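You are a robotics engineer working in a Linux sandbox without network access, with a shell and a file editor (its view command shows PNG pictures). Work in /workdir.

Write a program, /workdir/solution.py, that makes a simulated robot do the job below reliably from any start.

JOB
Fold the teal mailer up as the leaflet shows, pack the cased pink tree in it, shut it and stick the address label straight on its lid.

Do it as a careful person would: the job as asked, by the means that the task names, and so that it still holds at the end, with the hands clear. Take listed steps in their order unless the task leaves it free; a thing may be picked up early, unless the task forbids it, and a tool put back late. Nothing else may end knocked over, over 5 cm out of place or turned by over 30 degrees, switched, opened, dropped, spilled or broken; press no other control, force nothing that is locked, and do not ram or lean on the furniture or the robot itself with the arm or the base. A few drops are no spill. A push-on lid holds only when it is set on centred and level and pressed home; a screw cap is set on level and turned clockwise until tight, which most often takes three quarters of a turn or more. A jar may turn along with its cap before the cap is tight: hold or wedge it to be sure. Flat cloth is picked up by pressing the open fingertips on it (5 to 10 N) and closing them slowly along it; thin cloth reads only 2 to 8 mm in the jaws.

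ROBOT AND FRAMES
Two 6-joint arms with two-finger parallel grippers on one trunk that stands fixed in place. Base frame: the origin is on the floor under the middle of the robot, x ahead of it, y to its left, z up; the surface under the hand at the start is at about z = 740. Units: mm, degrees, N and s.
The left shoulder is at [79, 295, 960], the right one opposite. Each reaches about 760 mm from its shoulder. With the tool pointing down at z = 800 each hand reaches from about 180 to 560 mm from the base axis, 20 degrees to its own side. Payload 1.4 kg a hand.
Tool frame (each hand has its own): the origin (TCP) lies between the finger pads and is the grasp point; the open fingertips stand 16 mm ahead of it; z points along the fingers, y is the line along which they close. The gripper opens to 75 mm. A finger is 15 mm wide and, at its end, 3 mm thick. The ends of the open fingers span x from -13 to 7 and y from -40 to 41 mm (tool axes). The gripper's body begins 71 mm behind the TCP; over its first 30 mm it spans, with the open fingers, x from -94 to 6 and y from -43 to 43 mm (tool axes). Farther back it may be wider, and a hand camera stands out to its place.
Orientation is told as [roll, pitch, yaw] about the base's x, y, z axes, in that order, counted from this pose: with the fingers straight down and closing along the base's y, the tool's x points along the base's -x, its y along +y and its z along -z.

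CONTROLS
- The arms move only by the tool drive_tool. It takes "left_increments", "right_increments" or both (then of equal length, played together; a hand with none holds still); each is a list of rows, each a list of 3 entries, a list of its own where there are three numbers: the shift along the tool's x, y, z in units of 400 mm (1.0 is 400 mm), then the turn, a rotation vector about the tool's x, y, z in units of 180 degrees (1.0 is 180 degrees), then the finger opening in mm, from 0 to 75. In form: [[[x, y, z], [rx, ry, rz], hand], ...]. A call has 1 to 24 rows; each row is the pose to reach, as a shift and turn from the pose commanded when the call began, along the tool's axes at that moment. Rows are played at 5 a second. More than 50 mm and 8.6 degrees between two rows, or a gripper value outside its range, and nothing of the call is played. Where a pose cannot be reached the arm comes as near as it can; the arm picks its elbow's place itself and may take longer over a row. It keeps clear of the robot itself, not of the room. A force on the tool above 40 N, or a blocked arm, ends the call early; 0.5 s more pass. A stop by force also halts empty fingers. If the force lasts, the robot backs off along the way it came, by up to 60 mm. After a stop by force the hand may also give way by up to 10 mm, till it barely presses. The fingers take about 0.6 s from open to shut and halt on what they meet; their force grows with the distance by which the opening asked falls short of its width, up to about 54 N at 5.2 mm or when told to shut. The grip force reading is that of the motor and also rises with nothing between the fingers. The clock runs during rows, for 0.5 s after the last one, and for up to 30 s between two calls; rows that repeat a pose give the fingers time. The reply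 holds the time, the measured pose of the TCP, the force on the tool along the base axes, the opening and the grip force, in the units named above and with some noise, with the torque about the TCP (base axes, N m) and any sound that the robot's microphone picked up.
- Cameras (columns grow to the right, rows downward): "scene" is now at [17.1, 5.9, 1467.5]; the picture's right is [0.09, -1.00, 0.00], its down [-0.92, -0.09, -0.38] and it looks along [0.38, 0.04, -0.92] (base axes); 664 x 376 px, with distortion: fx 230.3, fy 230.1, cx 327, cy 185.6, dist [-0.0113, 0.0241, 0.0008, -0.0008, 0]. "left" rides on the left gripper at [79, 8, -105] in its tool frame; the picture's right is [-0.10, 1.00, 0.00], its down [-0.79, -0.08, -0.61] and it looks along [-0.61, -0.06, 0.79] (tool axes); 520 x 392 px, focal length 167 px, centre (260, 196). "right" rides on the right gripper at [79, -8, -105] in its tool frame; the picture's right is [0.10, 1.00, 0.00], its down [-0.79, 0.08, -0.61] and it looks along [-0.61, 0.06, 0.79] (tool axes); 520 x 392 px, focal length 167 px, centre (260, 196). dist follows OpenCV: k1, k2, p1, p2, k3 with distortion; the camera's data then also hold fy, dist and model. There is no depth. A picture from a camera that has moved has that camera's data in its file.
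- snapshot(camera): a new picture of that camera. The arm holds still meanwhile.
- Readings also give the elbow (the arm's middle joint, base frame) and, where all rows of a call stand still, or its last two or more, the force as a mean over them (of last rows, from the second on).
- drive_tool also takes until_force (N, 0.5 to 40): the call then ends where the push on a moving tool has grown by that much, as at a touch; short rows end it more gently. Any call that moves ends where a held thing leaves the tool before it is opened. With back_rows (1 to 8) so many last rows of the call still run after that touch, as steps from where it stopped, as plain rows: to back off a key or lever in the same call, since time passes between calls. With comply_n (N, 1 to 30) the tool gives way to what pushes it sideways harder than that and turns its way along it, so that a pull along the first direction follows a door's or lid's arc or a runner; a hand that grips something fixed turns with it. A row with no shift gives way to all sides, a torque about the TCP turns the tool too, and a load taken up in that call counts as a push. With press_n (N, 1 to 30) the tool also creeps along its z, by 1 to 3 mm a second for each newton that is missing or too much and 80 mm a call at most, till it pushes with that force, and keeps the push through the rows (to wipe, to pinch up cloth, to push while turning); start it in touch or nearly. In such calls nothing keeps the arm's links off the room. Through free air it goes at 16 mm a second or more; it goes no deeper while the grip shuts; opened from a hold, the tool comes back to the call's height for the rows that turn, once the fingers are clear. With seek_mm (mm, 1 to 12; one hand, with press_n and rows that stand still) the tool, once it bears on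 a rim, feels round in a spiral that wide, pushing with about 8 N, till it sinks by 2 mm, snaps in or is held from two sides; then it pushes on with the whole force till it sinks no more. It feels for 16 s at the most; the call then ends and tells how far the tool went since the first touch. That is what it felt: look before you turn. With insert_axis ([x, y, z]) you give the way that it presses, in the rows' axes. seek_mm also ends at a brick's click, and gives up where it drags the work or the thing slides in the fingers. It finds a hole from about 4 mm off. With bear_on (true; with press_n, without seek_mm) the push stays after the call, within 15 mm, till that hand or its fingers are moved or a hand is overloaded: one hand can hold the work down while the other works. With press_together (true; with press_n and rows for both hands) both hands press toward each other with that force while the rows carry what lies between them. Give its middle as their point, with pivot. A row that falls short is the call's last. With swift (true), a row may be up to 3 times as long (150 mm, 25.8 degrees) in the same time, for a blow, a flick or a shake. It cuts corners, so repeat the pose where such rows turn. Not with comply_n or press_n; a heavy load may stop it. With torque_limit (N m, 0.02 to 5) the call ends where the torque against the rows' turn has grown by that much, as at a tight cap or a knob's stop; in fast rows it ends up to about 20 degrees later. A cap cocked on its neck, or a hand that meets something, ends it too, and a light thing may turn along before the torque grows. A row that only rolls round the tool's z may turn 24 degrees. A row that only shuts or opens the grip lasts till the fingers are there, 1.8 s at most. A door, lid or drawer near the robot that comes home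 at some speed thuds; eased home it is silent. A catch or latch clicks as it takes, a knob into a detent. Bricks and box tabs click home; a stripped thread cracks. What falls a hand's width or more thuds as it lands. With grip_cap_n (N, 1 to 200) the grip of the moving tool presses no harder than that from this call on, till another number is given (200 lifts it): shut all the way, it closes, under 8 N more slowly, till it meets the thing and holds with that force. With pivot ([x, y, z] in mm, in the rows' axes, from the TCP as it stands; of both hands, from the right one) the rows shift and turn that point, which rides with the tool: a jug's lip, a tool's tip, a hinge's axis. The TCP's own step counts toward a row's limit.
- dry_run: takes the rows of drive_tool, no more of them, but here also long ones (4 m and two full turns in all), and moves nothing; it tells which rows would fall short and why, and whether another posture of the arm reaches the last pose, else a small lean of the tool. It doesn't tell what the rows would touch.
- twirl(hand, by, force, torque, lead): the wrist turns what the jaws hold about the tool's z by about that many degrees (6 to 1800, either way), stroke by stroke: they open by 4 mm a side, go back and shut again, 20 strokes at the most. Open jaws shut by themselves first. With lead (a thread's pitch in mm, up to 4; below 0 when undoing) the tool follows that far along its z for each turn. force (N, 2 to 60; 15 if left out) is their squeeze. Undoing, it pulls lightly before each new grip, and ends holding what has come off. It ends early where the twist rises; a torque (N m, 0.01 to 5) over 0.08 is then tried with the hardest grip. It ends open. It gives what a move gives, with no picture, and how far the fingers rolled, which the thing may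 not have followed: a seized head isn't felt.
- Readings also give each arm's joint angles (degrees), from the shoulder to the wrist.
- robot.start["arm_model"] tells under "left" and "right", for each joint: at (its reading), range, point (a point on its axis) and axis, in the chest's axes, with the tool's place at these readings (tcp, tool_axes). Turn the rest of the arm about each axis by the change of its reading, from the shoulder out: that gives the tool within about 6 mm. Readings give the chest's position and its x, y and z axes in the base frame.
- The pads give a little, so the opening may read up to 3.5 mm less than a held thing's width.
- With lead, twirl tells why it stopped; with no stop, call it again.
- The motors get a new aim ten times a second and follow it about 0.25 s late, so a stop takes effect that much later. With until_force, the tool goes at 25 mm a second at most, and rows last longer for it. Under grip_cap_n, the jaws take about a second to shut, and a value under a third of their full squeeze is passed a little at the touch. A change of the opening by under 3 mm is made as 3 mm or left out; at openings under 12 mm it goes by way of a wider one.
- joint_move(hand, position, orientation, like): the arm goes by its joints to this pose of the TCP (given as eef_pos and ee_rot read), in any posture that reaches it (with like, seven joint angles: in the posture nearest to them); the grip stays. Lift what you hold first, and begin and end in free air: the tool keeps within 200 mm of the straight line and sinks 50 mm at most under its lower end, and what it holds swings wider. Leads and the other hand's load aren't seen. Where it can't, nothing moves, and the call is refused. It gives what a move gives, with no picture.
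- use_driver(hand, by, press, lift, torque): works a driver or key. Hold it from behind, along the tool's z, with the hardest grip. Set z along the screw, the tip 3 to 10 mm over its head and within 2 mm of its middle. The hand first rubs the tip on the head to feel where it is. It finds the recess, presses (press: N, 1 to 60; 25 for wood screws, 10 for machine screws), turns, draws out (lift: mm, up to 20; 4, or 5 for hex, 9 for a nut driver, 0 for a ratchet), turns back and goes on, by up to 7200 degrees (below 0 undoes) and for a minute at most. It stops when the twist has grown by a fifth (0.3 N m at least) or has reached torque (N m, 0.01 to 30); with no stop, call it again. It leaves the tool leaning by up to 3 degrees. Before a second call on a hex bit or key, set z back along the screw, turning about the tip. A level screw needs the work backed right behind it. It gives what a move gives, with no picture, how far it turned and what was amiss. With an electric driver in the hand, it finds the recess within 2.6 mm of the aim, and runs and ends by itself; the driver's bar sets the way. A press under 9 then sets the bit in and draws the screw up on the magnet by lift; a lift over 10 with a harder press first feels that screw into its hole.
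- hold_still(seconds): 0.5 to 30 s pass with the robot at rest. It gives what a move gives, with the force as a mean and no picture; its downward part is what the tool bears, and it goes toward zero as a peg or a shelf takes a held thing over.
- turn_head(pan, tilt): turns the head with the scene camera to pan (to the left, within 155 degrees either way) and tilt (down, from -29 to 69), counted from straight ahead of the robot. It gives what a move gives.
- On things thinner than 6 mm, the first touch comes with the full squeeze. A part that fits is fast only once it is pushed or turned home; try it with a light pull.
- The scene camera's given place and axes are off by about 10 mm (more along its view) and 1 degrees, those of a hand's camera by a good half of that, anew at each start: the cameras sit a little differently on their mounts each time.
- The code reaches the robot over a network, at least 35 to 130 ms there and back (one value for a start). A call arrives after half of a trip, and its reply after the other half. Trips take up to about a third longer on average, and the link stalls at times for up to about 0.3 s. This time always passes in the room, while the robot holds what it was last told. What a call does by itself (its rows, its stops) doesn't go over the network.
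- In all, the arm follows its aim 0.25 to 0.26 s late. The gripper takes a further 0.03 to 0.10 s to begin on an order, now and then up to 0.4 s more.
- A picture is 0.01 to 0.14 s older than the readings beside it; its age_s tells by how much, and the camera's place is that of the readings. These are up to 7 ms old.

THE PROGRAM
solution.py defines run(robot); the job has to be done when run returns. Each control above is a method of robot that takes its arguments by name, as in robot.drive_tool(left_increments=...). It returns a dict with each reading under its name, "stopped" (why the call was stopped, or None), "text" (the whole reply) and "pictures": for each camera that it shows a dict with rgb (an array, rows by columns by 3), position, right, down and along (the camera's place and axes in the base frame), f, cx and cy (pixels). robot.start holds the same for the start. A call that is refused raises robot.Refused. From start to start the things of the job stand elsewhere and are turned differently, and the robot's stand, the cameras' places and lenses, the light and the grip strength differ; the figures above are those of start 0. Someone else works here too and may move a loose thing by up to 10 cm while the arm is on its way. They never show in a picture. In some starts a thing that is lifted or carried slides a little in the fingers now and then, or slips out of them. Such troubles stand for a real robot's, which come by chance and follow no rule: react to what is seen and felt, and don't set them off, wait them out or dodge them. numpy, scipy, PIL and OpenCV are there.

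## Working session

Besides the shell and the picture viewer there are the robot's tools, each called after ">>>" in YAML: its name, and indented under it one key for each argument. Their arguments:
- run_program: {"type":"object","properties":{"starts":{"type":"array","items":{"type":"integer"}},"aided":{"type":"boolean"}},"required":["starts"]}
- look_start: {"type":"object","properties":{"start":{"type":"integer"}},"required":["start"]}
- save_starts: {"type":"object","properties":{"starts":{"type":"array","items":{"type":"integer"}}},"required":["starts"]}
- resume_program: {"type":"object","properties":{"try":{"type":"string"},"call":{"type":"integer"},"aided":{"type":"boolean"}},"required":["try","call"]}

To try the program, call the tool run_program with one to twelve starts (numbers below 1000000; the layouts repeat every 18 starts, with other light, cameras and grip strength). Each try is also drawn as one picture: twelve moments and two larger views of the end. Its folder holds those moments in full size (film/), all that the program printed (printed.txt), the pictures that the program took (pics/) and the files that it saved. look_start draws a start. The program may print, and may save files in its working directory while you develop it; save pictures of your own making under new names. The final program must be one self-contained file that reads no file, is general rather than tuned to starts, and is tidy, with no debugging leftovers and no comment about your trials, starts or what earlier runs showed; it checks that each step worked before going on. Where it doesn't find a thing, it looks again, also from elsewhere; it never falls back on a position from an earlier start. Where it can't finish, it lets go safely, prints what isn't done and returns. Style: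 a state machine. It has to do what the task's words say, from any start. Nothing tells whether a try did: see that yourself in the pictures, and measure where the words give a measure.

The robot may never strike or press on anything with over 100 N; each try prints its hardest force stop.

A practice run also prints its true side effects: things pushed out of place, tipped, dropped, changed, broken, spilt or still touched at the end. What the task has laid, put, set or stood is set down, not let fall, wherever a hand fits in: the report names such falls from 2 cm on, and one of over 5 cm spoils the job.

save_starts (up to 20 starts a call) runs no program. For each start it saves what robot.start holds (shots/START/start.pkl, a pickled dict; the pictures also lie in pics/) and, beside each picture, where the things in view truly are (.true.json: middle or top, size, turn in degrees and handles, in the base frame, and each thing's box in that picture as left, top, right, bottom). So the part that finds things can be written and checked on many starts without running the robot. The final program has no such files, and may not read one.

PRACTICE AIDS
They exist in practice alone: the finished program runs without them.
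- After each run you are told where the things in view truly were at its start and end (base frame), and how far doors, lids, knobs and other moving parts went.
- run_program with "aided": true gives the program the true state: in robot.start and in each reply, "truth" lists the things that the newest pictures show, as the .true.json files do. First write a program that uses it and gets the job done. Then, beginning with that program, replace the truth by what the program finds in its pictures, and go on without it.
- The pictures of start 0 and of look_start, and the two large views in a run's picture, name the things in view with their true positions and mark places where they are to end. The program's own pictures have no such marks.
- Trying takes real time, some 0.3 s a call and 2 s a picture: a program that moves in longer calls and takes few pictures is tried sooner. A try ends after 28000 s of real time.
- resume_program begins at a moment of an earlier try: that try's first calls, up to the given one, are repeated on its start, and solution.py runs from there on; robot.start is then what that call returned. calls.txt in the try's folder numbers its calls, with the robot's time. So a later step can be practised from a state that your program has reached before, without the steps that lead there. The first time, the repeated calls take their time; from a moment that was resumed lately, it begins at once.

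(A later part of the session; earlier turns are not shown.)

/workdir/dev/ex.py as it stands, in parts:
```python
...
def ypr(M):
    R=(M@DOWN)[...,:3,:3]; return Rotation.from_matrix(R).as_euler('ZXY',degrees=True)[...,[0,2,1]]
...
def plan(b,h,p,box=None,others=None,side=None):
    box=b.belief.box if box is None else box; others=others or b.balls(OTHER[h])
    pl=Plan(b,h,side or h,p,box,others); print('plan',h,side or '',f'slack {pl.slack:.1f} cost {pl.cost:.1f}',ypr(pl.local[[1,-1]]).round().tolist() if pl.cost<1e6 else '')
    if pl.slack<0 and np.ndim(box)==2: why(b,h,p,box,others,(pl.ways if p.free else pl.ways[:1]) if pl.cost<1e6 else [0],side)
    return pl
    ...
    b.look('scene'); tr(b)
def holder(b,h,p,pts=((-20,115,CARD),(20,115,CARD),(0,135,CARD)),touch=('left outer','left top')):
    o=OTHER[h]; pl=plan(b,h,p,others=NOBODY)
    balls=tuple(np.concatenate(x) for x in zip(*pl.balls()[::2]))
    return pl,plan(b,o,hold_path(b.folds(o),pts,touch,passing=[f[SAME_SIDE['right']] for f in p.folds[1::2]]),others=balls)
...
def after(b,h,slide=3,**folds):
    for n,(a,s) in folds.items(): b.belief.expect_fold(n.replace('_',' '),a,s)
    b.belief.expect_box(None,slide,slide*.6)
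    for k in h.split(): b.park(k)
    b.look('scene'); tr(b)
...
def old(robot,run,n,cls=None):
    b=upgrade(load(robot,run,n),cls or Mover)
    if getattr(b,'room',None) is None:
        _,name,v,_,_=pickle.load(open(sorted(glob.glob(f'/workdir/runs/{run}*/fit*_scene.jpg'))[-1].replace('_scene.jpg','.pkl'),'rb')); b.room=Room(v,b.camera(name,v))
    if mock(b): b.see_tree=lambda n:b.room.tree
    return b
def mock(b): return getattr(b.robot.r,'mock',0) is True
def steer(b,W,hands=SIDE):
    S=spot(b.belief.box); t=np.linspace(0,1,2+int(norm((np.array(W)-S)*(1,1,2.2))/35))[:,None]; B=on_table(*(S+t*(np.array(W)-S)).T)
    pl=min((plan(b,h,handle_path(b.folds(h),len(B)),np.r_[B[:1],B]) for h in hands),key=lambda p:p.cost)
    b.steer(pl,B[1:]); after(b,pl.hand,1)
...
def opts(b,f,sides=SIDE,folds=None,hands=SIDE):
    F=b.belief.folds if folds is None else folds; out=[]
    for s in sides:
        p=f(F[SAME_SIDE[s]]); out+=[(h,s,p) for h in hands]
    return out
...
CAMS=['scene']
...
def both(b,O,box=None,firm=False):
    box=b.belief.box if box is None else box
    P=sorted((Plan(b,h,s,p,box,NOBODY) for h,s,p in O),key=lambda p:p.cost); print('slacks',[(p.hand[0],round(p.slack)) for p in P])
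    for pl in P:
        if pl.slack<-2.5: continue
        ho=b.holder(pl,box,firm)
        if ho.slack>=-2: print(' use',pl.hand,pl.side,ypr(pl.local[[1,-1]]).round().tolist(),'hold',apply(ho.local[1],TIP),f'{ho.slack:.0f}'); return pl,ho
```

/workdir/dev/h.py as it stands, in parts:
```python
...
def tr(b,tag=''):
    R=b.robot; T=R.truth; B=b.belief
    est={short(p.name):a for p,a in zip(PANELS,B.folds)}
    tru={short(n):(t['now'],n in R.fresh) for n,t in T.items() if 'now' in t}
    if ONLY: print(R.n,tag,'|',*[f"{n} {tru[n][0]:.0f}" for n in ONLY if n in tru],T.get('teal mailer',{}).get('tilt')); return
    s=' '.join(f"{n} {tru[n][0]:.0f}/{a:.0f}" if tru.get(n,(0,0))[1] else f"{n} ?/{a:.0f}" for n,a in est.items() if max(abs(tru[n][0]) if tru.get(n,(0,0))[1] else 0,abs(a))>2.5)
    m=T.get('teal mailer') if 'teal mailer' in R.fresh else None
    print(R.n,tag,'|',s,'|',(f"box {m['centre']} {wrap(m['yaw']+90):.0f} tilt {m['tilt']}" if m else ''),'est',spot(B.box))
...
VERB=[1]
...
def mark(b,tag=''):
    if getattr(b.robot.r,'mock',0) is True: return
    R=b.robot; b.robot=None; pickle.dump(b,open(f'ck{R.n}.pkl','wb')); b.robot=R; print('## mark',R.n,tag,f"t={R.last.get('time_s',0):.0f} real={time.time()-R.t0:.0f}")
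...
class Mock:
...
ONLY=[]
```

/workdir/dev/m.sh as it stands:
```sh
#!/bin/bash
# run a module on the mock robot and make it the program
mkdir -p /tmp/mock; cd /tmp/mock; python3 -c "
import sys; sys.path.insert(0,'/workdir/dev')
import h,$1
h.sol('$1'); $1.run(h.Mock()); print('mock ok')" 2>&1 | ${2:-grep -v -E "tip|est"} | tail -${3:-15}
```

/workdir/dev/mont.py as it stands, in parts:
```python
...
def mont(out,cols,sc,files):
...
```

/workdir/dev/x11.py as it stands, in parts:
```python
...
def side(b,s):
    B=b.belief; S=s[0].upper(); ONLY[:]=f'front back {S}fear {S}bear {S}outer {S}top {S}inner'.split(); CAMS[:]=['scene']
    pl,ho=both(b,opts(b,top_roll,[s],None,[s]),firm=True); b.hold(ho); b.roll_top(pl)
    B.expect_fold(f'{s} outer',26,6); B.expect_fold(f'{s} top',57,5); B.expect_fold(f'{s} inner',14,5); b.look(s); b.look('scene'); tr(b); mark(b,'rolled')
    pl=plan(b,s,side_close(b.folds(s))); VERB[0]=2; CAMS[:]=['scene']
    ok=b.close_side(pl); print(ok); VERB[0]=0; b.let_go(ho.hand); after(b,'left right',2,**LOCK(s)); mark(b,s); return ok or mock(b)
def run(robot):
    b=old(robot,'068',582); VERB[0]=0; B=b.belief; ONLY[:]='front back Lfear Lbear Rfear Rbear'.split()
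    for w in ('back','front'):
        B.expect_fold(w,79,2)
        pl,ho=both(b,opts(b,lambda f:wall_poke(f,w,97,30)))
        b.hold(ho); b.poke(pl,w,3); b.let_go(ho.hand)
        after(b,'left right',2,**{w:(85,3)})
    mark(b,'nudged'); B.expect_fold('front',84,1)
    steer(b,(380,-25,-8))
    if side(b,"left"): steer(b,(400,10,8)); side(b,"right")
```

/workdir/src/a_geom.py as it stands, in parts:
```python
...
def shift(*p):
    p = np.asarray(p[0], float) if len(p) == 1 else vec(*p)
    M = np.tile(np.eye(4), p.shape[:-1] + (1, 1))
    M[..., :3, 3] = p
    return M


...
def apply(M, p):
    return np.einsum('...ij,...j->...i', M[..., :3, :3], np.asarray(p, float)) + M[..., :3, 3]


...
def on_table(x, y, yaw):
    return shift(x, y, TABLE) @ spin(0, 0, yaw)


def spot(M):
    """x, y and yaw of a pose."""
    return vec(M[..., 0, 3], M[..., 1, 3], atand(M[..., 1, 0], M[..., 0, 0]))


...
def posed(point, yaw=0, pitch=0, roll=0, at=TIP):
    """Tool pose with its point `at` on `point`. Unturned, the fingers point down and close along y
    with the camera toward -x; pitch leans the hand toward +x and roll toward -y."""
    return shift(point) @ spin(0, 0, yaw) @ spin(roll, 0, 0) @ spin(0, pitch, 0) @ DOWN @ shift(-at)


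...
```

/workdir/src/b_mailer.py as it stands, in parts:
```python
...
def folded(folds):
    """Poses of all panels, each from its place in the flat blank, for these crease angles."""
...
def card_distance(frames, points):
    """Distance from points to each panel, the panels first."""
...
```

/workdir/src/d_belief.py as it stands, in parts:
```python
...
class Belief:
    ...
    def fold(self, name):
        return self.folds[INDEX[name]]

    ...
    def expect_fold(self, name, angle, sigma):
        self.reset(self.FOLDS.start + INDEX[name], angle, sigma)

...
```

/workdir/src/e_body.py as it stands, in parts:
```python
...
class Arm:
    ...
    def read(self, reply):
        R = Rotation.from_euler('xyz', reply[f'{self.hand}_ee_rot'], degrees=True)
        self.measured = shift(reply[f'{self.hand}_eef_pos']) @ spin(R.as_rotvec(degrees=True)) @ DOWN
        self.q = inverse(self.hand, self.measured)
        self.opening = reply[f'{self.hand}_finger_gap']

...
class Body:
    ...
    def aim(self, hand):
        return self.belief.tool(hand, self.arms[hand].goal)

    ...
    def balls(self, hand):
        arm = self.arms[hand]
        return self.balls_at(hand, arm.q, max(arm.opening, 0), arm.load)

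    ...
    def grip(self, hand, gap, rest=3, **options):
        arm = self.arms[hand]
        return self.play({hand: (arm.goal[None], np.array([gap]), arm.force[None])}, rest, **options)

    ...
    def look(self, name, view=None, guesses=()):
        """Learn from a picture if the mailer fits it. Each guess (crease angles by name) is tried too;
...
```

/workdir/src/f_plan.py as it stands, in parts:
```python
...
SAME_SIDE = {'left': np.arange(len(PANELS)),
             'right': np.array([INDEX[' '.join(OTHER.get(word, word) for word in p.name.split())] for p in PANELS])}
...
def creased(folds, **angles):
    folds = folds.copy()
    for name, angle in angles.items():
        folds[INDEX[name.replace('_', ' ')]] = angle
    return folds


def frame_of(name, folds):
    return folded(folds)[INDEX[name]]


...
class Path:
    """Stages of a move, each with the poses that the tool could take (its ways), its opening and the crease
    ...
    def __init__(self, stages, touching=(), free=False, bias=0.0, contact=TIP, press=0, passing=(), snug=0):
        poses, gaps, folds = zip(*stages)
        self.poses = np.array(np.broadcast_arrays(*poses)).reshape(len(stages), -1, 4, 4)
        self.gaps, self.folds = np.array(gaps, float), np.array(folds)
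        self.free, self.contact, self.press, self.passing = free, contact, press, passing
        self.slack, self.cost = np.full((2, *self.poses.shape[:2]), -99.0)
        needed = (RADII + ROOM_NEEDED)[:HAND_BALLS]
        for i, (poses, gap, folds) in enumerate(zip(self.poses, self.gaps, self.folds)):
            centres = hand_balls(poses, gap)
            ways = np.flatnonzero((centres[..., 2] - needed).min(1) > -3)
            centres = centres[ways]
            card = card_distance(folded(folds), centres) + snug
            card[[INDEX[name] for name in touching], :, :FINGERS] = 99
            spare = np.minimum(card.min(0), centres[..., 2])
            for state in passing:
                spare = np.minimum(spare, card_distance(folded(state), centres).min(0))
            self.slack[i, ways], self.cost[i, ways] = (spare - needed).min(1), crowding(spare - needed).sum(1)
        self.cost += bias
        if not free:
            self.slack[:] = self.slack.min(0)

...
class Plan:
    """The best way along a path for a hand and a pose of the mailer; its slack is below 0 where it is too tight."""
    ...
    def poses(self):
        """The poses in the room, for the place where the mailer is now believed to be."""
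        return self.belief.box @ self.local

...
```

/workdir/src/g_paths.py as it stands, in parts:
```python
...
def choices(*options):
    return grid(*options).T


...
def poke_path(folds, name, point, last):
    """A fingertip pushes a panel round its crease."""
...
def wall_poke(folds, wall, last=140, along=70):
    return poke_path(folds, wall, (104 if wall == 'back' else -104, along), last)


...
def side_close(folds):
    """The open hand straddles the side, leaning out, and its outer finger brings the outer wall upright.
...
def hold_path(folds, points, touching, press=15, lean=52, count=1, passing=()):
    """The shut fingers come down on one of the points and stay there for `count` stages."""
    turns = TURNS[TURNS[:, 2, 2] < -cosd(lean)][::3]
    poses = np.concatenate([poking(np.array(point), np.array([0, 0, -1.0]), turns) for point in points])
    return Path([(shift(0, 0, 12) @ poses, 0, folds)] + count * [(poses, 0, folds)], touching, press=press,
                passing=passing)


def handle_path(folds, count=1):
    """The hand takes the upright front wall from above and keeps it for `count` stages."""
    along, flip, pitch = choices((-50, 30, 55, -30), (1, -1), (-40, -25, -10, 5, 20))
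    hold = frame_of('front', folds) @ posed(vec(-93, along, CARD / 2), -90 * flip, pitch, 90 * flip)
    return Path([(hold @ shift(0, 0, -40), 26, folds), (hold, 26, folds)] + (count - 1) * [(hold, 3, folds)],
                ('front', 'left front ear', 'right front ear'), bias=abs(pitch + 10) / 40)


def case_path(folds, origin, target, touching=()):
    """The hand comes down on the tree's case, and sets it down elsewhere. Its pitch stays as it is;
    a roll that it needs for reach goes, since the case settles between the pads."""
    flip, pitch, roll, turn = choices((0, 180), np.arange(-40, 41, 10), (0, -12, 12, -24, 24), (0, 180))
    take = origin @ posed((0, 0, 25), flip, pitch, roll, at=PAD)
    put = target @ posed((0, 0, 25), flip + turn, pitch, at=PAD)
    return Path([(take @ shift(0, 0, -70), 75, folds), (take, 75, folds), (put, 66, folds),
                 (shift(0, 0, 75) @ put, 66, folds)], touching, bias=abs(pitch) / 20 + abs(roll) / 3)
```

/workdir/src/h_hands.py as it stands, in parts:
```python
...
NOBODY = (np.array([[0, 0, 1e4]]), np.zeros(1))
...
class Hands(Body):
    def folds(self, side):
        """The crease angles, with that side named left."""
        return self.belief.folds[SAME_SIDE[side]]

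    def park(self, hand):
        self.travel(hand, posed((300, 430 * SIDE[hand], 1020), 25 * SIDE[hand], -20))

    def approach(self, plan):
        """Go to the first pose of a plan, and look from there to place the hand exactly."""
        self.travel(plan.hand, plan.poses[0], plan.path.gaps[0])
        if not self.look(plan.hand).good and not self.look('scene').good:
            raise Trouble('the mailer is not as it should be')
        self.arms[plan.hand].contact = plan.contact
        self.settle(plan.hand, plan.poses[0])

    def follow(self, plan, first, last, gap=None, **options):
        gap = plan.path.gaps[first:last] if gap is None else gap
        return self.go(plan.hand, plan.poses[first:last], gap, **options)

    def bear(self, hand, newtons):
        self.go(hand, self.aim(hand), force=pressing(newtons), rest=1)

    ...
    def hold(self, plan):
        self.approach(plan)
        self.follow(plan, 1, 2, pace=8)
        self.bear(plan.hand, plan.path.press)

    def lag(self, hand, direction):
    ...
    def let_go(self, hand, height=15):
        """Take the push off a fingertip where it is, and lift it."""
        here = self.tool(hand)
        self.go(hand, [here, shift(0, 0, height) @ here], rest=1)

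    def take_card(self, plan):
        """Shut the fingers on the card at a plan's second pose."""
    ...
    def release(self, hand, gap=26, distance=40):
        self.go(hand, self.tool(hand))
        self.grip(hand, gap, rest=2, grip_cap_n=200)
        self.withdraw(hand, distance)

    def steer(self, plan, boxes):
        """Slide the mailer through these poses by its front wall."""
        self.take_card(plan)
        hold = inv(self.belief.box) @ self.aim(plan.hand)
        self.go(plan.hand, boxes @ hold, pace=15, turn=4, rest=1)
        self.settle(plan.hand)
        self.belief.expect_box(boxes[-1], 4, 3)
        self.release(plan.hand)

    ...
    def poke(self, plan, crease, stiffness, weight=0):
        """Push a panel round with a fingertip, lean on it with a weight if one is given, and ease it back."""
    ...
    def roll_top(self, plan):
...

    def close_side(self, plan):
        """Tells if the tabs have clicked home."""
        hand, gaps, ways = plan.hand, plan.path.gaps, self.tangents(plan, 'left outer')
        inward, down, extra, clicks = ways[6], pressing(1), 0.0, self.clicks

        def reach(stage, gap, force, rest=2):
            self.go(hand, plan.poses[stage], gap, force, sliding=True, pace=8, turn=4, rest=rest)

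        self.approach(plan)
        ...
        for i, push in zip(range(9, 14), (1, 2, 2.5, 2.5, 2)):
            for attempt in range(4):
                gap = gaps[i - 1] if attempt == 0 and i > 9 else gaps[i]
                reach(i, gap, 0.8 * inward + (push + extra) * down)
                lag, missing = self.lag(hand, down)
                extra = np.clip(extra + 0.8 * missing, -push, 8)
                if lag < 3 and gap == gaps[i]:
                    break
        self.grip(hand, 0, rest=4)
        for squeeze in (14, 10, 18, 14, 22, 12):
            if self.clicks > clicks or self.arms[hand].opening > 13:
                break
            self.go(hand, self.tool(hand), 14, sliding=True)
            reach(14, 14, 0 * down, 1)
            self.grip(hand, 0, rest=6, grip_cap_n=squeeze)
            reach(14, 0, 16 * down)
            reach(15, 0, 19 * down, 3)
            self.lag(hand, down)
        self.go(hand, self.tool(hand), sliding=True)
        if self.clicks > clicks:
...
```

```bash
cd /workdir; cat > dev/t29.py <<'E'
from ex import *
b=old(Mock(),'068',582); B=b.belief; print(spot(B.box),B.folds)
for w in ('back','front'):
  B.expect_fold(w,79,2)
  for al in (0,30,70):
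    for h,s,p in opts(b,lambda f:wall_poke(f,w,97,al)):
        print(w,al,h,s,p.slack.max(1)); plan(b,h,p,None,NOBODY,s)
E
cd dev; python3 t29.py 2>&1 | cut -c1-150 | head -70
```

```text
[377.7  57.4  -0.4] [ 2.1 80.9 80.6 -0.8  0.5 86.5 87.1 -0.1  1.9 20.4  1.1 79.5 82.  -1.2  0.4 20.2  0.6]
back 0 left left [18.   4.   4.1]
plan left left slack -2.7 cost 42.1 [[-75.0, -20.0, 60.0], [-75.0, -20.0, 60.0]]
  way None 0:body-Rfear-3 1:fing-back-0 2:fing-back-0
back 0 right left [18.   4.   4.1]
plan right left slack -99.0 cost 1000000.0 
Traceback (most recent call last):
  File "/workdir/dev/t29.py", line 7, in <module>
    print(w,al,h,s,p.slack.max(1)); plan(b,h,p,None,NOBODY,s)
                                    ~~~~^^^^^^^^^^^^^^^^^^^^^
  File "/workdir/dev/ex.py", line 30, in plan
    if pl.slack<0 and np.ndim(box)==2: why(b,h,p,box,others,(pl.ways if p.free else pl.ways[:1]) if pl.cost<1e6 else [0],side)
                                       ~~~^^^^^^^^^^^^^^^^^^^^^^^^^^^^^^^^^^^^^^^^^^^^^^^^^^^^^^^^^^^^^^^^^^^^^^^^^^^^^^^^^^^^
  File "/workdir/dev/ex.py", line 10, in why
    qq=q[i,ways[i] if p.free else w]; m=np.minimum(qq-Q_MIN,Q_MAX-qq); m[2]=min(m[2],(qq[2]-FOREARM_RISE-12)/2)
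           ~~~~^^^
IndexError: list index out of range
```

```bash
cd /workdir; cat > dev/t29.py <<'E'
from ex import *
b=old(Mock(),'068',582); B=b.belief
for w,xs in (('back',(104,125,160)),('front',(-104,))):
  B.expect_fold(w,79,2)
  for x in xs:
   for al in (30,70):
    out=[]
    for W in ((378,57,0),(380,-25,-8),(400,10,8),(340,0,0),(440,0,0)):
      out.append([round(max(-9,Plan(b,h,s,p,on_table(*W),NOBODY).slack)) for h,s,p in opts(b,lambda f:poke_path(f,w,(x,al),97))])
    print(w,x,al,out)
E
cd dev; python3 t29.py 2>&1 | cut -c1-150 | head -70
```

```text
back 104 30 [[-3, -9, -3, -3], [-3, -9, -3, -9], [1, -3, -9, -3], [2, -9, -9, 2], [-3, -3, -3, -3]]
back 104 70 [[1, -9, -3, 3], [0, -9, -3, 3], [3, -3, -9, -2], [3, -9, -9, 3], [0, -9, -3, -6]]
back 125 30 [[-2, -2, -2, -2], [-2, -2, -2, 2], [1, -2, -2, -2], [2, -2, -2, 2], [-2, -2, -2, -2]]
back 125 70 [[1, -3, -3, 2], [-2, -3, -3, 3], [3, -3, -3, -2], [3, -3, -3, 3], [-2, -3, -3, -2]]
back 160 30 [[1, -3, -3, 0], [-3, -3, -3, 3], [2, -3, -3, -3], [3, -3, -3, 3], [-3, -3, -3, -3]]
back 160 70 [[-2, -3, -3, 2], [-3, -3, -3, 3], [3, -3, -3, -3], [3, -3, -3, 2], [-3, -3, -3, -3]]
front -104 30 [[2, 3, 2, 3], [3, 3, 3, 3], [3, 3, 4, 4], [0, 0, 0, 0], [4, 4, 4, 4]]
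front -104 70 [[2, 3, 3, 2], [3, 4, 3, 2], [3, 3, 4, 3], [0, 0, 0, 0], [4, 4, 4, 4]]
```

```bash
cd /workdir; sed -i 's/wall_poke(f,w,97,30)/wall_poke(f,w,97,70)/' dev/x11.py; time dev/m.sh x11 "grep -v est" 40
```

```text
Traceback (most recent call last):
  File "<string>", line 4, in <module>
    h.sol('x11'); x11.run(h.Mock()); print('mock ok')
                  ~~~~~~~^^^^^^^^^^
  File "/workdir/dev/x11.py", line 18, in run
    if side(b,"left"): steer(b,(400,10,8)); side(b,"right")
       ~~~~^^^^^^^^^^
  File "/workdir/dev/x11.py", line 5, in side
    pl,ho=both(b,opts(b,top_roll,[s],None,[s]),firm=True); b.hold(ho); b.roll_top(pl)
    ^^^^^
TypeError: cannot unpack non-iterable NoneType object
slacks [('r', 3), ('l', 0), ('l', -3), ('r', -99)]
 use right right [[-30.0, 40.0, 50.0], [-30.0, 40.0, 50.0]] hold [  2.9 130.5   7.3] 4
604  | None
slacks [('r', 3), ('l', 3), ('r', 2), ('l', 2)]
 use right left [[105.0, -20.0, -40.0], [105.0, -20.0, -40.0]] hold [  2.9 130.5   7.3] 4
629  | None
plan left  slack 34.5 cost 0.0 [[-90.0, -10.0, 6.0], [-90.0, -10.0, 6.0]]
plan right  slack 33.7 cost 0.0 [[90.0, -10.0, -6.0], [90.0, -10.0, -6.0]]
647  | None
slacks [('l', 0)]
real	0m33.910s
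user	0m33.333s
sys	0m1.158s
```

```bash
cd /workdir; python3 - <<'E'
p='dev/x11.py'; s=open(p).read()
s=s.replace("[s]),firm=True); b.hold","[s])); b.hold").replace("    pl=plan(b,s,side_close(b.folds(s))); VERB","    b.let_go(ho.hand); pl,ho=both(b,opts(b,side_close,[s],None,[s]),firm=True); b.hold(ho); VERB")
open(p,'w').write(s)
E
time dev/m.sh x11 "grep -v est" 40
```

```text
  File "<string>", line 4, in <module>
    h.sol('x11'); x11.run(h.Mock()); print('mock ok')
                  ~~~~~~~^^^^^^^^^^
  File "/workdir/dev/x11.py", line 18, in run
    if side(b,"left"): steer(b,(400,10,8)); side(b,"right")
                                            ~~~~^^^^^^^^^^^
  File "/workdir/dev/x11.py", line 7, in side
    b.let_go(ho.hand); pl,ho=both(b,opts(b,side_close,[s],None,[s]),firm=True); b.hold(ho); VERB[0]=2; CAMS[:]=['scene']
                       ^^^^^
TypeError: cannot unpack non-iterable NoneType object
slacks [('r', 3), ('l', 0), ('l', -3), ('r', -99)]
 use right right [[-30.0, 40.0, 50.0], [-30.0, 40.0, 50.0]] hold [  2.9 130.5   7.3] 4
604  | None
slacks [('r', 3), ('l', 3), ('r', 2), ('l', 2)]
 use right left [[105.0, -20.0, -40.0], [105.0, -20.0, -40.0]] hold [  2.9 130.5   7.3] 4
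629  | None
plan left  slack 34.5 cost 0.0 [[-90.0, -10.0, 6.0], [-90.0, -10.0, 6.0]]
plan right  slack 33.7 cost 0.0 [[90.0, -10.0, -6.0], [90.0, -10.0, -6.0]]
647  | None
slacks [('l', 0)]
 use left left [[0.0, -22.0, -58.0], [-0.0, -22.0, 2.0]] hold [   2.9 -130.5    7.3] 5
683  | None
slacks [('l', 14)]
 use left left [[-0.0, -30.0, -42.0], [-0.0, -30.0, 0.0]] hold [  3.8 -41.2   7.1] -1
  MOCK clear left [  0.2  32.1  60.6 -23.3]
  MOCK clear left [  0.6  34.6  62.8 -23.1]
  MOCK clear left [  0.2  32.1  60.6 -23.3]
  MOCK clear left [  0.6  34.6  62.8 -23.1]
  MOCK clear left [  0.2  32.1  60.6 -23.3]
  MOCK clear left [  1.6  36.3  62.8 -23.1]
  MOCK clear left [  8.2  27.2  62.8 -23.1]
False
741  | None
plan left  slack 34.5 cost 0.0 [[-90.0, -10.0, 5.0], [-90.0, -10.0, 5.0]]
plan right  slack 34.5 cost 0.0 [[90.0, -10.0, -5.0], [90.0, -10.0, -5.0]]
759  | None
slacks [('r', 1)]
 use right right [[-0.0, -28.0, 58.0], [-0.0, -28.0, -2.0]] hold [-1.6 80.5 66.1] 3
796  | None
slacks [('r', 14)]
real	0m59.339s
user	0m58.290s
sys	0m1.625s
```

```bash
cd /workdir; python3 - <<'E'
p='src/j_mover.py'; s=open(p).read()
a=s.index('    def holder(')
s=s[:a]+'''    def holder(self, plan, box, firm=False, until=None):
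        """A plan for the other hand to hold the mailer down during the first stages of a plan: on the bottom
        or, unless the hold has to be firm against tipping, on a side that lies flat or is locked."""
        folds, points = self.belief.folds, [(0, y, CARD) for y in (-55, -35, 35, 55)]
        touching = ['bottom']
        for side, s in SIDE.items():
            if np.ptp(plan.path.folds[:, SAME_SIDE[plan.side][INDEX[f'{side} inner']]]) == 0:
                if self.belief.fold(f'{side} outer') < 8:
                    points += [(-20, 115 * s, CARD), (20, 115 * s, CARD), (0, 135 * s, CARD)] * (not firm)
                    touching += [f'{side} outer', f'{side} top', f'{side} inner']
                elif self.belief.fold(f'{side} inner') > 80:
                    points += [(x, 84.7 * s, WALL) for x in (-30, 0)] * (not firm)
                    touching += [f'{side} {part}' for part in ('outer', 'top', 'inner', 'front ear', 'back ear')] * (not firm)
        path = hold_path(folds, points, touching, passing=plan.path.folds[1:until:2, SAME_SIDE[plan.side]])
        others = [np.concatenate(part) for part in zip(*plan.balls()[:until])]
        return Plan(self, OTHER[plan.hand], 'left', path, box, tuple(others))
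'''
open(p,'w').write(s)
p='src/h_hands.py'; s=open(p).read()
s=s.replace('''        self.grip(hand, 0, rest=4)
        for squeeze''','''        self.grip(hand, 0, rest=4)
        self.let_go(OTHER[hand])
        self.park(OTHER[hand])
        for squeeze''')
open(p,'w').write(s)
p='dev/ex.py'; s=open(p).read()
s=s.replace('ho=b.holder(pl,box,firm)','ho=b.holder(pl,box,firm,14 if firm else None); print("  ho",round(ho.slack))')
open(p,'w').write(s)
p='dev/x11.py'; s=open(p).read()
s=s.replace("VERB[0]=0; b.let_go(ho.hand); after","VERB[0]=0; after")
open(p,'w').write(s)
E
time dev/m.sh x11 "grep -v est" 40
```

```text
Traceback (most recent call last):
  File "<string>", line 4, in <module>
    h.sol('x11'); x11.run(h.Mock()); print('mock ok')
                  ~~~~~~~^^^^^^^^^^
  File "/workdir/dev/x11.py", line 18, in run
    if side(b,"left"): steer(b,(400,10,8)); side(b,"right")
       ~~~~^^^^^^^^^^
  File "/workdir/dev/x11.py", line 7, in side
    b.let_go(ho.hand); pl,ho=both(b,opts(b,side_close,[s],None,[s]),firm=True); b.hold(ho); VERB[0]=2; CAMS[:]=['scene']
                       ^^^^^
TypeError: cannot unpack non-iterable NoneType object
slacks [('r', 3), ('l', 0), ('l', -3), ('r', -99)]
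  ho 4
 use right right [[-30.0, 40.0, 50.0], [-30.0, 40.0, 50.0]] hold [  2.9 130.5   7.3] 4
604  | None
slacks [('r', 3), ('l', 3), ('r', 2), ('l', 2)]
  ho 4
 use right left [[105.0, -20.0, -40.0], [105.0, -20.0, -40.0]] hold [  2.9 130.5   7.3] 4
629  | None
plan left  slack 34.5 cost 0.0 [[-90.0, -10.0, 6.0], [-90.0, -10.0, 6.0]]
plan right  slack 33.7 cost 0.0 [[90.0, -10.0, -6.0], [90.0, -10.0, -6.0]]
647  | None
slacks [('l', 0)]
  ho 5
 use left left [[0.0, -22.0, -58.0], [-0.0, -22.0, 2.0]] hold [   2.9 -130.5    7.3] 5
683  | None
slacks [('l', 14)]
  ho -2
real	0m46.042s
user	0m44.944s
sys	0m1.572s
```

```bash
cd /workdir; cat > dev/t30.py <<'E'
from ex import *
b=old(Mock(),'068',634); B=b.belief; print(B.folds)
for second in (0,1):
  if second:
    for n,a in dict(outer=90,top=80,inner=100).items(): B.expect_fold('right '+n,a,1)
    for n in ('front ear','back ear'): B.expect_fold('right '+n,90,1)
  P=side_close(b.folds('left')); pl=plan(b,'left',P,None,NOBODY)
  others=tuple(np.concatenate(x) for x in zip(*pl.balls()[:14]))
  for x in (-25,0,25):
    for y in (-70,-55,-40,-25):
      p=hold_path(B.folds,[(x,y,CARD)],['bottom'],passing=P.folds[1:14:2])
      a=Plan(b,'right','left',p,B.box,NOBODY); c=Plan(b,'right','left',p,B.box,others)
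      print(second,x,y,(p.slack[0]>0).sum(),round(a.slack),round(c.slack),ypr(c.local[1]).round() if c.cost<1e6 else '')
E
cd dev; python3 t30.py 2>&1 | cut -c1-150 | head -70
```

```text
[ 0.7 80.  80.5 -1.3 -0.4 79.9 78.8 19.5 57.2 14.   0.3 80.9 76.4 -2.4  1.3 13.8 -0.2]
plan left  slack 9.9 cost 0.1 [[-0.0, -30.0, -42.0], [-0.0, -30.0, 0.0]]
0 -25 -70 17 4 -99 
0 -25 -55 23 4 -99 
0 -25 -40 33 4 -2 [-45.   0.  10.]
0 -25 -25 27 4 3 [ 90. -40.   0.]
0 0 -70 20 4 -99 
0 0 -55 24 4 3 [ 75. -30.   0.]
0 0 -40 26 4 1 [ 60. -40.  10.]
0 0 -25 17 4 1 [ 60. -40.  10.]
0 25 -70 10 4 -99 
0 25 -55 13 4 -1 [ 45. -40.   0.]
0 25 -40 17 4 0 [ 75. -40. -10.]
0 25 -25 13 4 -99 
plan left  slack 9.9 cost 0.1 [[-0.0, -30.0, -42.0], [-0.0, -30.0, 0.0]]
1 -25 -70 5 4 -99 
1 -25 -55 10 4 -99 
1 -25 -40 18 3 -99 
1 -25 -25 18 4 -2 [ 90. -40.   0.]
1 0 -70 5 4 -99 
1 0 -55 9 4 -99 
1 0 -40 13 4 -99 
1 0 -25 11 4 -99 
1 25 -70 1 1 -99 
1 25 -55 3 3 -99 
1 25 -40 7 4 -99 
1 25 -25 9 4 -99 
```

```bash
cd /workdir; python3 - <<'E'
p='src/g_paths.py'; s=open(p).read()
a=s.index('def handle_path'); e=s.index('def case_path')
s=s[:a]+'''def handle_path(folds, count=2, press=0, passing=()):
    """The hand takes the raised front wall from above, and keeps it upright until `count` stages are over."""
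    along, flip, pitch = choices((-50, 30, 55, -30), (1, -1), (-50, -40, -25, -10, 5, 20, 35))
    upright = creased(folds, front=90)
    take, keep = (frame_of('front', state) @ posed(vec(-93, along, CARD / 2), -90 * flip, pitch, 90 * flip)
                  for state in (folds, upright))
    return Path([(take @ shift(0, 0, -40), 26, folds), (take, 26, folds)] + (count - 1) * [(keep, 3, upright)],
                ('front', 'left front ear', 'right front ear'), bias=abs(pitch + 10) / 40, press=press,
                passing=passing, contact=PAD)


'''+s[e:]
open(p,'w').write(s)
p='src/f_plan.py'; s=open(p).read()
s=s.replace('''            card = card_distance(folded(folds), centres) + snug
            card[[INDEX[name] for name in touching], :, :FINGERS] = 99
            spare = np.minimum(card.min(0), centres[..., 2])
            for state in passing:
                spare = np.minimum(spare, card_distance(folded(state), centres).min(0))
''','''            card = np.min([card_distance(folded(state), centres) for state in (folds, *passing)], 0) + snug
            card[[INDEX[name] for name in touching], :, :FINGERS] = 99
            spare = np.minimum(card.min(0), centres[..., 2])
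''')
open(p,'w').write(s)
p='src/j_mover.py'; s=open(p).read()
a=s.index('    def holder(')
s=s[:a]+'''    def holder(self, plan, box, firm=False, until=None):
        """A plan for the other hand to hold the mailer during the first stages of a plan. It grips the front wall
        or, unless the hold has to be firm against tipping, presses on a panel that lies flat."""
        hand, folds = OTHER[plan.hand], self.folds(OTHER[plan.hand])
        passing = plan.path.folds[1:until:2, SAME_SIDE[plan.side]][:, SAME_SIDE[hand]]
        moving = (RIDES_ON @ np.ptp(np.vstack([folds, passing]), axis=0)) > 0
        others = tuple(np.concatenate(part) for part in zip(*plan.balls()[:until]))
        holder = None
        if folds[INDEX['front']] > 60 and not moving[INDEX['front']]:
            holder = Plan(self, hand, hand, handle_path(folds, press=9, passing=passing), box, others)
        if holder is None or holder.slack < 0 and not firm:
            points = [(0, -50, CARD), (0, 50, CARD)]
            for side, s in SIDE.items():
                if folds[INDEX[f'{side} outer']] < 8 and not moving[INDEX[f'{side} inner']]:
                    points += [(-20, 115 * s, CARD), (20, 115 * s, CARD), (0, 135 * s, CARD)]
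            touching = [panel.name for panel, m in zip(PANELS, moving) if not m and panel.name.endswith(('bottom', 'outer', 'top'))]
            holder = Plan(self, hand, hand, hold_path(folds, points, touching, passing=passing), box, others)
        return holder
'''
open(p,'w').write(s)
p='src/h_hands.py'; s=open(p).read()
s=s.replace('''        self.approach(plan)
        self.follow(plan, 1, 2, pace=8)
        self.bear(plan.hand, plan.path.press)
''','''        """Hold the mailer down, by a grip on its front wall or with shut fingertips."""
        if plan.path.gaps.any():
            self.take_card(plan)
            self.follow(plan, 2, 3, gap=0, pace=8, turn=3)
            self.belief.expect_fold('front', 90, 2)
        else:
            self.approach(plan)
            self.follow(plan, 1, 2, pace=8)
        self.bear(plan.hand, plan.path.press)

    def leave(self, plan):
        """End a hold."""
        if plan.path.gaps.any():
            self.release(plan.hand)
            self.belief.expect_fold('front', 85, 3)
        else:
            self.let_go(plan.hand)
''')
s=s.replace('def close_side(self, plan):','def close_side(self, plan, holder):').replace('''        self.let_go(OTHER[hand])
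        self.park(OTHER[hand])
''','')
s=s.replace("hold = inv(self.belief.box) @ self.aim(plan.hand)\n","hold = inv(self.belief.box) @ plan.poses[2]\n")
open(p,'w').write(s)
p='dev/ex.py'; s=open(p).read()
s=s.replace('14 if firm else None','None')
open(p,'w').write(s)
E
cat > dev/t30.py <<'E'
from ex import *
b=old(Mock(),'068',582); B=b.belief
for f,s in ((top_roll,'left'),(side_close,'left')):
  if f==side_close:
    for n,a in dict(outer=24,top=56,inner=14).items(): B.expect_fold('left '+n,a,1)
  P=f(b.folds(s))
  for W in ((380,-25,-8),(380,-25,0),(380,20,-8),(360,-50,-15),(400,0,0),(420,-20,-10)):
    box=on_table(*W); pl=Plan(b,s,s,P,box,NOBODY); out=[]
    if pl.slack>-3:
      for u in (None,14):
        ho=b.holder(pl,box,True,u); out+=[round(ho.slack),ypr(ho.local[1]).round() if ho.cost<1e6 else '',apply(ho.local[1],TIP).round() if ho.cost<1e6 else '']
    print(f.__name__,W,round(pl.slack),*out)
E
cd dev; python3 t30.py 2>&1 | cut -c1-170 | head -70
```

```text
top_roll (380, -25, -8) 2 3 [ 90. -40.  -9.] [-64. -55.  35.] 20 [ 90. -40.  -9.] [-64. -55.  35.]
top_roll (380, -25, 0) 1 2 [ 90. -40.  -9.] [-64. -55.  35.] 16 [ 90. -40.  -9.] [-64. -55.  35.]
top_roll (380, 20, -8) 0 3 [ 90. -40.  -9.] [-64. -55.  35.] 26 [ 90. -40.  -9.] [-64. -55.  35.]
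top_roll (360, -50, -15) 2 3 [ 90. -40.  -9.] [-64. -55.  35.] 9 [ 90. -40.  -9.] [-64. -30.  35.]
top_roll (400, 0, 0) 2 3 [ 90. -40.  -9.] [-64. -55.  35.] 16 [ 90. -40.  -9.] [-64. -55.  35.]
top_roll (420, -20, -10) 2 10 [ 90. -40.  -9.] [-64. -55.  35.] 27 [ 90. -40.  -9.] [-64. -55.  35.]
side_close (380, -25, -8) 12 7 [ 90. -50.  -9.] [-64. -30.  35.] 20 [ 90. -40.  -9.] [-64. -55.  35.]
side_close (380, -25, 0) 12 6 [ 90. -50.  -9.] [-64. -30.  35.] 25 [ 90. -40.  -9.] [-64. -55.  35.]
side_close (380, 20, -8) 12 3 [ 90. -40.  -9.] [-64. -55.  35.] 26 [ 90. -40.  -9.] [-64. -55.  35.]
side_close (360, -50, -15) 12 1 [ 90. -40.  -9.] [-64. -55.  35.] 6 [ 90. -40.  -9.] [-64. -30.  35.]
side_close (400, 0, 0) 12 7 [ 90. -50.  -9.] [-64. -30.  35.] 27 [ 90. -40.  -9.] [-64. -55.  35.]
side_close (420, -20, -10) 12 6 [ 90. -40.  -9.] [-64. -55.  35.] 27 [ 90. -40.  -9.] [-64. -55.  35.]
```

```bash
cd /workdir; sed -i 's/def close_side(self, plan, holder):/def close_side(self, plan):/' src/h_hands.py; sed -i 's/def holder(self, plan, box, firm=False, until=None)/def holder(self, plan, box, firm=False)/; s/plan.path.folds\[1:until:2,/plan.path.folds[1::2,/; s/plan.balls()\[:until\]/plan.balls()/; s/during the first stages of a plan/during a plan/' src/j_mover.py; sed -i 's/b.holder(pl,box,firm,None)/b.holder(pl,box,firm)/' dev/ex.py
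cat > dev/x11.py <<'E'
from ex import *
LOCK=lambda s:{f'{s}_outer':(90,1),f'{s}_top':(80,2),f'{s}_inner':(100,2),'front':(85,2),'back':(85,2),f'{s}_front_ear':(90,1),f'{s}_back_ear':(90,1)}
def side(b,s):
    B=b.belief; S=s[0].upper(); ONLY[:]=f'front back {S}fear {S}bear {S}outer {S}top {S}inner'.split(); CAMS[:]=['scene']
    pl,ho=both(b,opts(b,top_roll,[s],None,[s]),firm=True); b.hold(ho); b.roll_top(pl)
    B.expect_fold(f'{s} outer',26,6); B.expect_fold(f'{s} top',57,5); B.expect_fold(f'{s} inner',14,5); b.look(s); b.look('scene'); tr(b); mark(b,'rolled')
    b.leave(ho); pl,ho=both(b,opts(b,side_close,[s],None,[s]),firm=True); b.hold(ho); VERB[0]=2; CAMS[:]=['scene']
    ok=b.close_side(pl); print(ok); VERB[0]=0; b.leave(ho); after(b,'left right',2,**LOCK(s)); mark(b,s); return ok or mock(b)
def run(robot):
    b=old(robot,'068',582); VERB[0]=0; B=b.belief; ONLY[:]='front back Lfear Lbear Rfear Rbear'.split()
    for w in ('back',):
        B.expect_fold(w,79,2)
        pl,ho=both(b,opts(b,lambda f:wall_poke(f,w,97,70)))
        b.hold(ho); b.poke(pl,w,3); b.leave(ho)
        after(b,'left right',2,**{w:(85,3)})
    mark(b,'nudged')
    steer(b,(380,-25,-8))
    if side(b,"left"): steer(b,(400,10,8)); side(b,"right")
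E
time dev/m.sh x11 "grep -v est" 40
```

```text
slacks [('r', 3), ('l', 0), ('l', -3), ('r', -99)]
  ho 34
 use right right [[-30.0, 40.0, 50.0], [-30.0, 40.0, 50.0]] hold [-64.4  30.   34.9] 34
610  | None
plan left  slack 26.8 cost 0.1 [[-90.0, -10.0, 5.0], [-90.0, -10.0, 0.0]]
plan right  slack 33.2 cost 0.1 [[90.0, -10.0, -5.0], [90.0, -10.0, 0.0]]
628  | None
slacks [('l', 1)]
  ho 2
 use left left [[-0.0, -28.0, -58.0], [-0.0, -28.0, 2.0]] hold [-62.  -55.   35.2] 2
667  | None
slacks [('l', 14)]
  ho 7
 use left left [[-0.0, -30.0, -42.0], [-0.0, -30.0, 0.0]] hold [-62.  -30.   35.2] 7
False
728  | None
plan left  slack 34.1 cost 0.1 [[-90.0, -10.0, 5.0], [-90.0, -10.0, 0.0]]
plan right  slack 29.8 cost 0.1 [[90.0, -10.0, -5.0], [90.0, -10.0, 0.0]]
746  | None
slacks [('r', 1)]
  ho 2
 use right right [[-0.0, -28.0, 58.0], [-0.0, -28.0, -2.0]] hold [-62.   30.   35.2] 2
785  | None
slacks [('r', 14)]
  ho 2
 use right right [[0.0, -30.0, 42.0], [-0.0, -30.0, 0.0]] hold [-62.   30.   35.2] 2
False
846  | None
mock ok
real	0m14.670s
user	0m14.777s
sys	0m0.249s
```

>>> resume_program:
  try: "068_start8"
  call: 582
  aided: true

```text
start 8: the program crashed; ended at 1142 s after 59 calls; force stops 0; side effects: post box right front ear is still touched; picture: runs/069_start8/film.png
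truly, at the start (base frame, mm): teal mailer middle [401.0, 14.0, 741.0], turned -96.0 degrees; cased pink tree middle [578.0, 191.0, 760.0], turned 142.0 degrees; teal mailer inside top [405.0, 14.0, 743.0], turned -96.0 degrees; address label middle [566.0, -280.0, 815.0], turned -73.0 degrees; orange carnelian tree middle [371.0, 485.0, 772.0], turned -90.0 degrees; yellow citrine tree middle [406.0, 425.0, 772.0], turned -90.0 degrees; purple amethyst tree middle [451.0, 485.0, 772.0], turned -90.0 degrees; blue sodalite tree middle [486.0, 425.0, 772.0], turned -90.0 degrees; stepped side middle [483.0, 551.0, 850.0], turned -90.0 degrees; stepped side middle [483.0, 599.0, 850.0], turned -90.0 degrees; slotted block middle [484.0, 575.0, 750.0], turned -90.0 degrees; green aventurine tree middle [536.0, 485.0, 772.0], turned -90.0 degrees; new roller middle [531.0, -750.0, 766.0], turned -90.0 degrees; roller cradle middle [531.0, -745.0, 752.0], turned -90.0 degrees; red garnet tree middle [571.0, 425.0, 772.0], turned -90.0 degrees; teal mailer left inner wall middle [421.0, 195.0, 741.0], turned to 0.0 degrees (shut 90.0, open 0.0)
truly, at the end (base frame, mm): teal mailer middle [378.0, 12.0, 741.0], turned -105.0 degrees; cased pink tree middle [641.0, 347.0, 760.0], turned 179.0 degrees; teal mailer inside top [382.0, 11.0, 743.0], turned -105.0 degrees; address label middle [566.0, -280.0, 815.0], turned -73.0 degrees; teal mailer right front ear middle [321.0, -63.0, 772.0], turned to 85.0 degrees (shut 90.0, open 0.0); teal mailer right outer wall middle [347.0, -102.0, 741.0], turned to -0.0 degrees (shut 90.0, open 0.0); teal mailer right wall top middle [339.0, -133.0, 742.0], turned to 0.3 degrees (shut 90.0, open 0.0); teal mailer right back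 ear middle [390.0, -85.0, 772.0], turned to 77.7 degrees (shut 90.0, open 0.0); teal mailer right inner wall middle [331.0, -162.0, 751.0], turned to 18.2 degrees (shut 90.0, open 0.0); teal mailer front wall middle [318.0, 28.0, 770.0], turned to 83.9 degrees (shut 90.0, open 0.0); teal mailer right lid wing middle [422.0, -102.0, 857.0], turned to 0.0 degrees (shut 90.0, open 0.0); teal mailer back wall middle [438.0, -4.0, 770.0], turned to 83.6 degrees (shut 90.0, open 0.0); teal mailer lid middle [447.0, -7.0, 856.0], turned to 0.3 degrees (shut 90.0, open 0.0); teal mailer left front ear middle [366.0, 107.0, 772.0], turned to 80.6 degrees (shut 90.0, open 0.0); teal mailer left back ear middle [437.0, 90.0, 772.0], turned to 76.4 degrees (shut 90.0, open 0.0); teal mailer tuck flap middle [456.0, -9.0, 938.0], turned to 0.0 degrees (shut 90.0, open 0.0)
truly, parts that move: teal mailer left inner wall turns from 90 (shut) to 0 (open) degrees: 0 at the start, 0 to 21.4 on the way, 21.4 at the end; teal mailer left lid wing turns from 90 (shut) to 0 (open) degrees: 0.5 at the start, 0.5 to 0.5 on the way, 0.5 at the end; teal mailer left front ear turns from 90 (shut) to 0 (open) degrees: -0.9 at the start, -0.9 to 141.9 on the way, 80.6 at the end; teal mailer left wall top turns from 90 (shut) to 0 (open) degrees: 1.1 at the start, 1 to 1.1 on the way, 1 at the end; teal mailer right wall top turns from 90 (shut) to 0 (open) degrees: 0.3 at the start, 0.3 to 0.3 on the way, 0.3 at the end; teal mailer right inner wall turns from 90 (shut) to 0 (open) degrees: 18.2 at the start, 18.2 to 18.2 on the way, 18.2 at the end; teal mailer right outer wall turns from 90 (shut) to 0 (open) degrees: -0 at the start, -0 to 0.8 on the way, -0 at the end; teal mailer right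 front ear turns from 90 (shut) to 0 (open) degrees: -0.9 at the start, -0.9 to 138.9 on the way, 85 at the end
slacks [('r', 3), ('l', 0), ('l', -3), ('r', -99)]
  ho 34
 use right right [[-30.0, 40.0, 50.0], [-30.0, 40.0, 50.0]] hold [-64.4  30.   34.9] 34
612  | front 85 back 88 Lfear 81 Lbear 77 Rfear 79 Rbear 78 0
## mark 612 nudged t=1100 real=82
plan left  slack 24.1 cost 0.1 [[-90.0, -10.0, 5.0], [-90.0, -10.0, 0.0]]
plan right  slack 27.8 cost 0.1 [[90.0, -10.0, -5.0], [90.0, -10.0, 0.0]]
631  | front 85 back 85 Lfear 81 Lbear 77 Rfear 79 Rbear 78 0
slacks [('l', 2)]
  ho 2
 use left left [[-0.0, -28.0, -58.0], [-0.0, -28.0, 2.0]] hold [-61.6 -55.   35.2] 2
Traceback (most recent call last):
  File "/workdir/dev/x11.py", line 18, in run
    if side(b,"left"): steer(b,(400,10,8)); side(b,"right")
       ~~~~^^^^^^^^^^
  File "/workdir/dev/x11.py", line 5, in side
    pl,ho=both(b,opts(b,top_roll,[s],None,[s]),firm=True); b.hold(ho); b.roll_top(pl)
                                                           ~~~~~~^^^^
  File "/workdir/src/h_hands.py", line 50, in hold
    self.take_card(plan)
    ~~~~~~~~~~~~~~^^^^^^
  File "/workdir/src/h_hands.py", line 125, in take_card
    raise Trouble('the fingers have missed the card')
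e_body.Trouble: the fingers have missed the card
```

```bash
cd /workdir; tail -22 runs/069_start8/calls.txt | cut -c1-220; ls runs/069_start8 runs/069_start8/film; cat dev/mont.py dev/crop.py
```

```text
620 1111.6 s drive_tool
621 1113.4 s drive_tool
622 1115.3 s drive_tool
623 1116.3 s drive_tool
624 1117.3 s drive_tool
625 1118.2 s drive_tool
626 1119.2 s drive_tool
627 1120.0 s drive_tool
628 1121.3 s drive_tool
629 1122.5 s drive_tool
630 1127.3 s drive_tool
631 1127.4 s snapshot
632 1131.6 s drive_tool
633 1133.0 s drive_tool
634 1133.1 s snapshot
635 1134.8 s drive_tool
636 1135.7 s drive_tool
637 1136.7 s drive_tool
638 1137.6 s drive_tool
639 1139.4 s drive_tool
640 1140.4 s drive_tool
641 1142.3 s drive_tool
runs/069_start8:
calls.txt
ck612.pkl
film
film.png
fit585.pkl
fit585_left.jpg
fit594.pkl
fit594_right.jpg
fit612.pkl
fit612_scene.jpg
fit614.pkl
fit614_left.jpg
fit631.pkl
fit631_scene.jpg
fit634.pkl
fit634_right.jpg
pics
printed.txt
solution.py

runs/069_start8/film:
00_808s.png
01_852s.png
02_852s.png
03_897s.png
04_947s.png
05_1006s.png
06_1006s.png
07_1051s.png
08_1100s.png
09_1127s.png
10_1127s.png
11_1142s.png
import sys,cv2,numpy as np,glob,os
# usage: mont.py out cols scale files...
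def mont(out,cols,sc,files):
    ims=[]
    for f in files:
        im=cv2.imread(f) if isinstance(f,str) else f
        im=cv2.resize(im,None,fx=sc,fy=sc,interpolation=cv2.INTER_CUBIC if sc>1 else cv2.INTER_AREA)
        if isinstance(f,str): cv2.putText(im,os.path.basename(f)[:-4],(3,14),0,0.5,(0,255,255),1)
        ims.append(im)
    H=max(i.shape[0] for i in ims);W=max(i.shape[1] for i in ims)
    rows=(len(ims)+cols-1)//cols
    o=np.zeros((rows*H,cols*W,3),np.uint8)
    for k,i in enumerate(ims): o[k//cols*H:k//cols*H+i.shape[0],k%cols*W:k%cols*W+i.shape[1]]=i
    cv2.imwrite(out,o)
if __name__=='__main__': mont(sys.argv[1],int(sys.argv[2]),float(sys.argv[3]),sys.argv[4:])
import cv2,glob,sys
sys.path.insert(0,'/workdir/dev'); from mont import mont
# crop.py pattern first last x0 y0 x1 y1 scale cols
import os; R=sorted(glob.glob("/workdir/runs/"+os.environ.get("R","")+"*"))[-1]; a=sys.argv; fs=sorted(glob.glob(f'{R}/pics/*{a[1]}.png'))[int(a[2]):int(a[3]) or None]; x0,y0,x1,y1=map(int,a[4:8]); ims=[]
for f in fs:
    im=cv2.imread(f)[y0:y1,x0:x1].copy(); im=cv2.resize(im,None,fx=float(a[8]),fy=float(a[8]),interpolation=cv2.INTER_CUBIC); cv2.putText(im,f.split('/')[-1][:-4],(3,14),0,.5,(0,255,255),1); ims.append(im)
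mont('/workdir/w/a.png',int(a[9]),1,ims)
```

```bash
cd /workdir; R=runs/069_start8; python3 - <<'E'
import cv2,sys; sys.path.insert(0,'dev'); from mont import mont
R='runs/069_start8/'
a=cv2.imread(R+'film.png')[600:]; mont('w/a.png',2,1,[cv2.resize(cv2.imread(R+'fit631_scene.jpg')[120:450,500:1050],None,fx=1.2,fy=1.2),cv2.resize(cv2.imread(R+'fit634_right.jpg'),None,fx=.6,fy=.6),a[:,:640],a[:,640:]])
E
```

```text
(no output)
```

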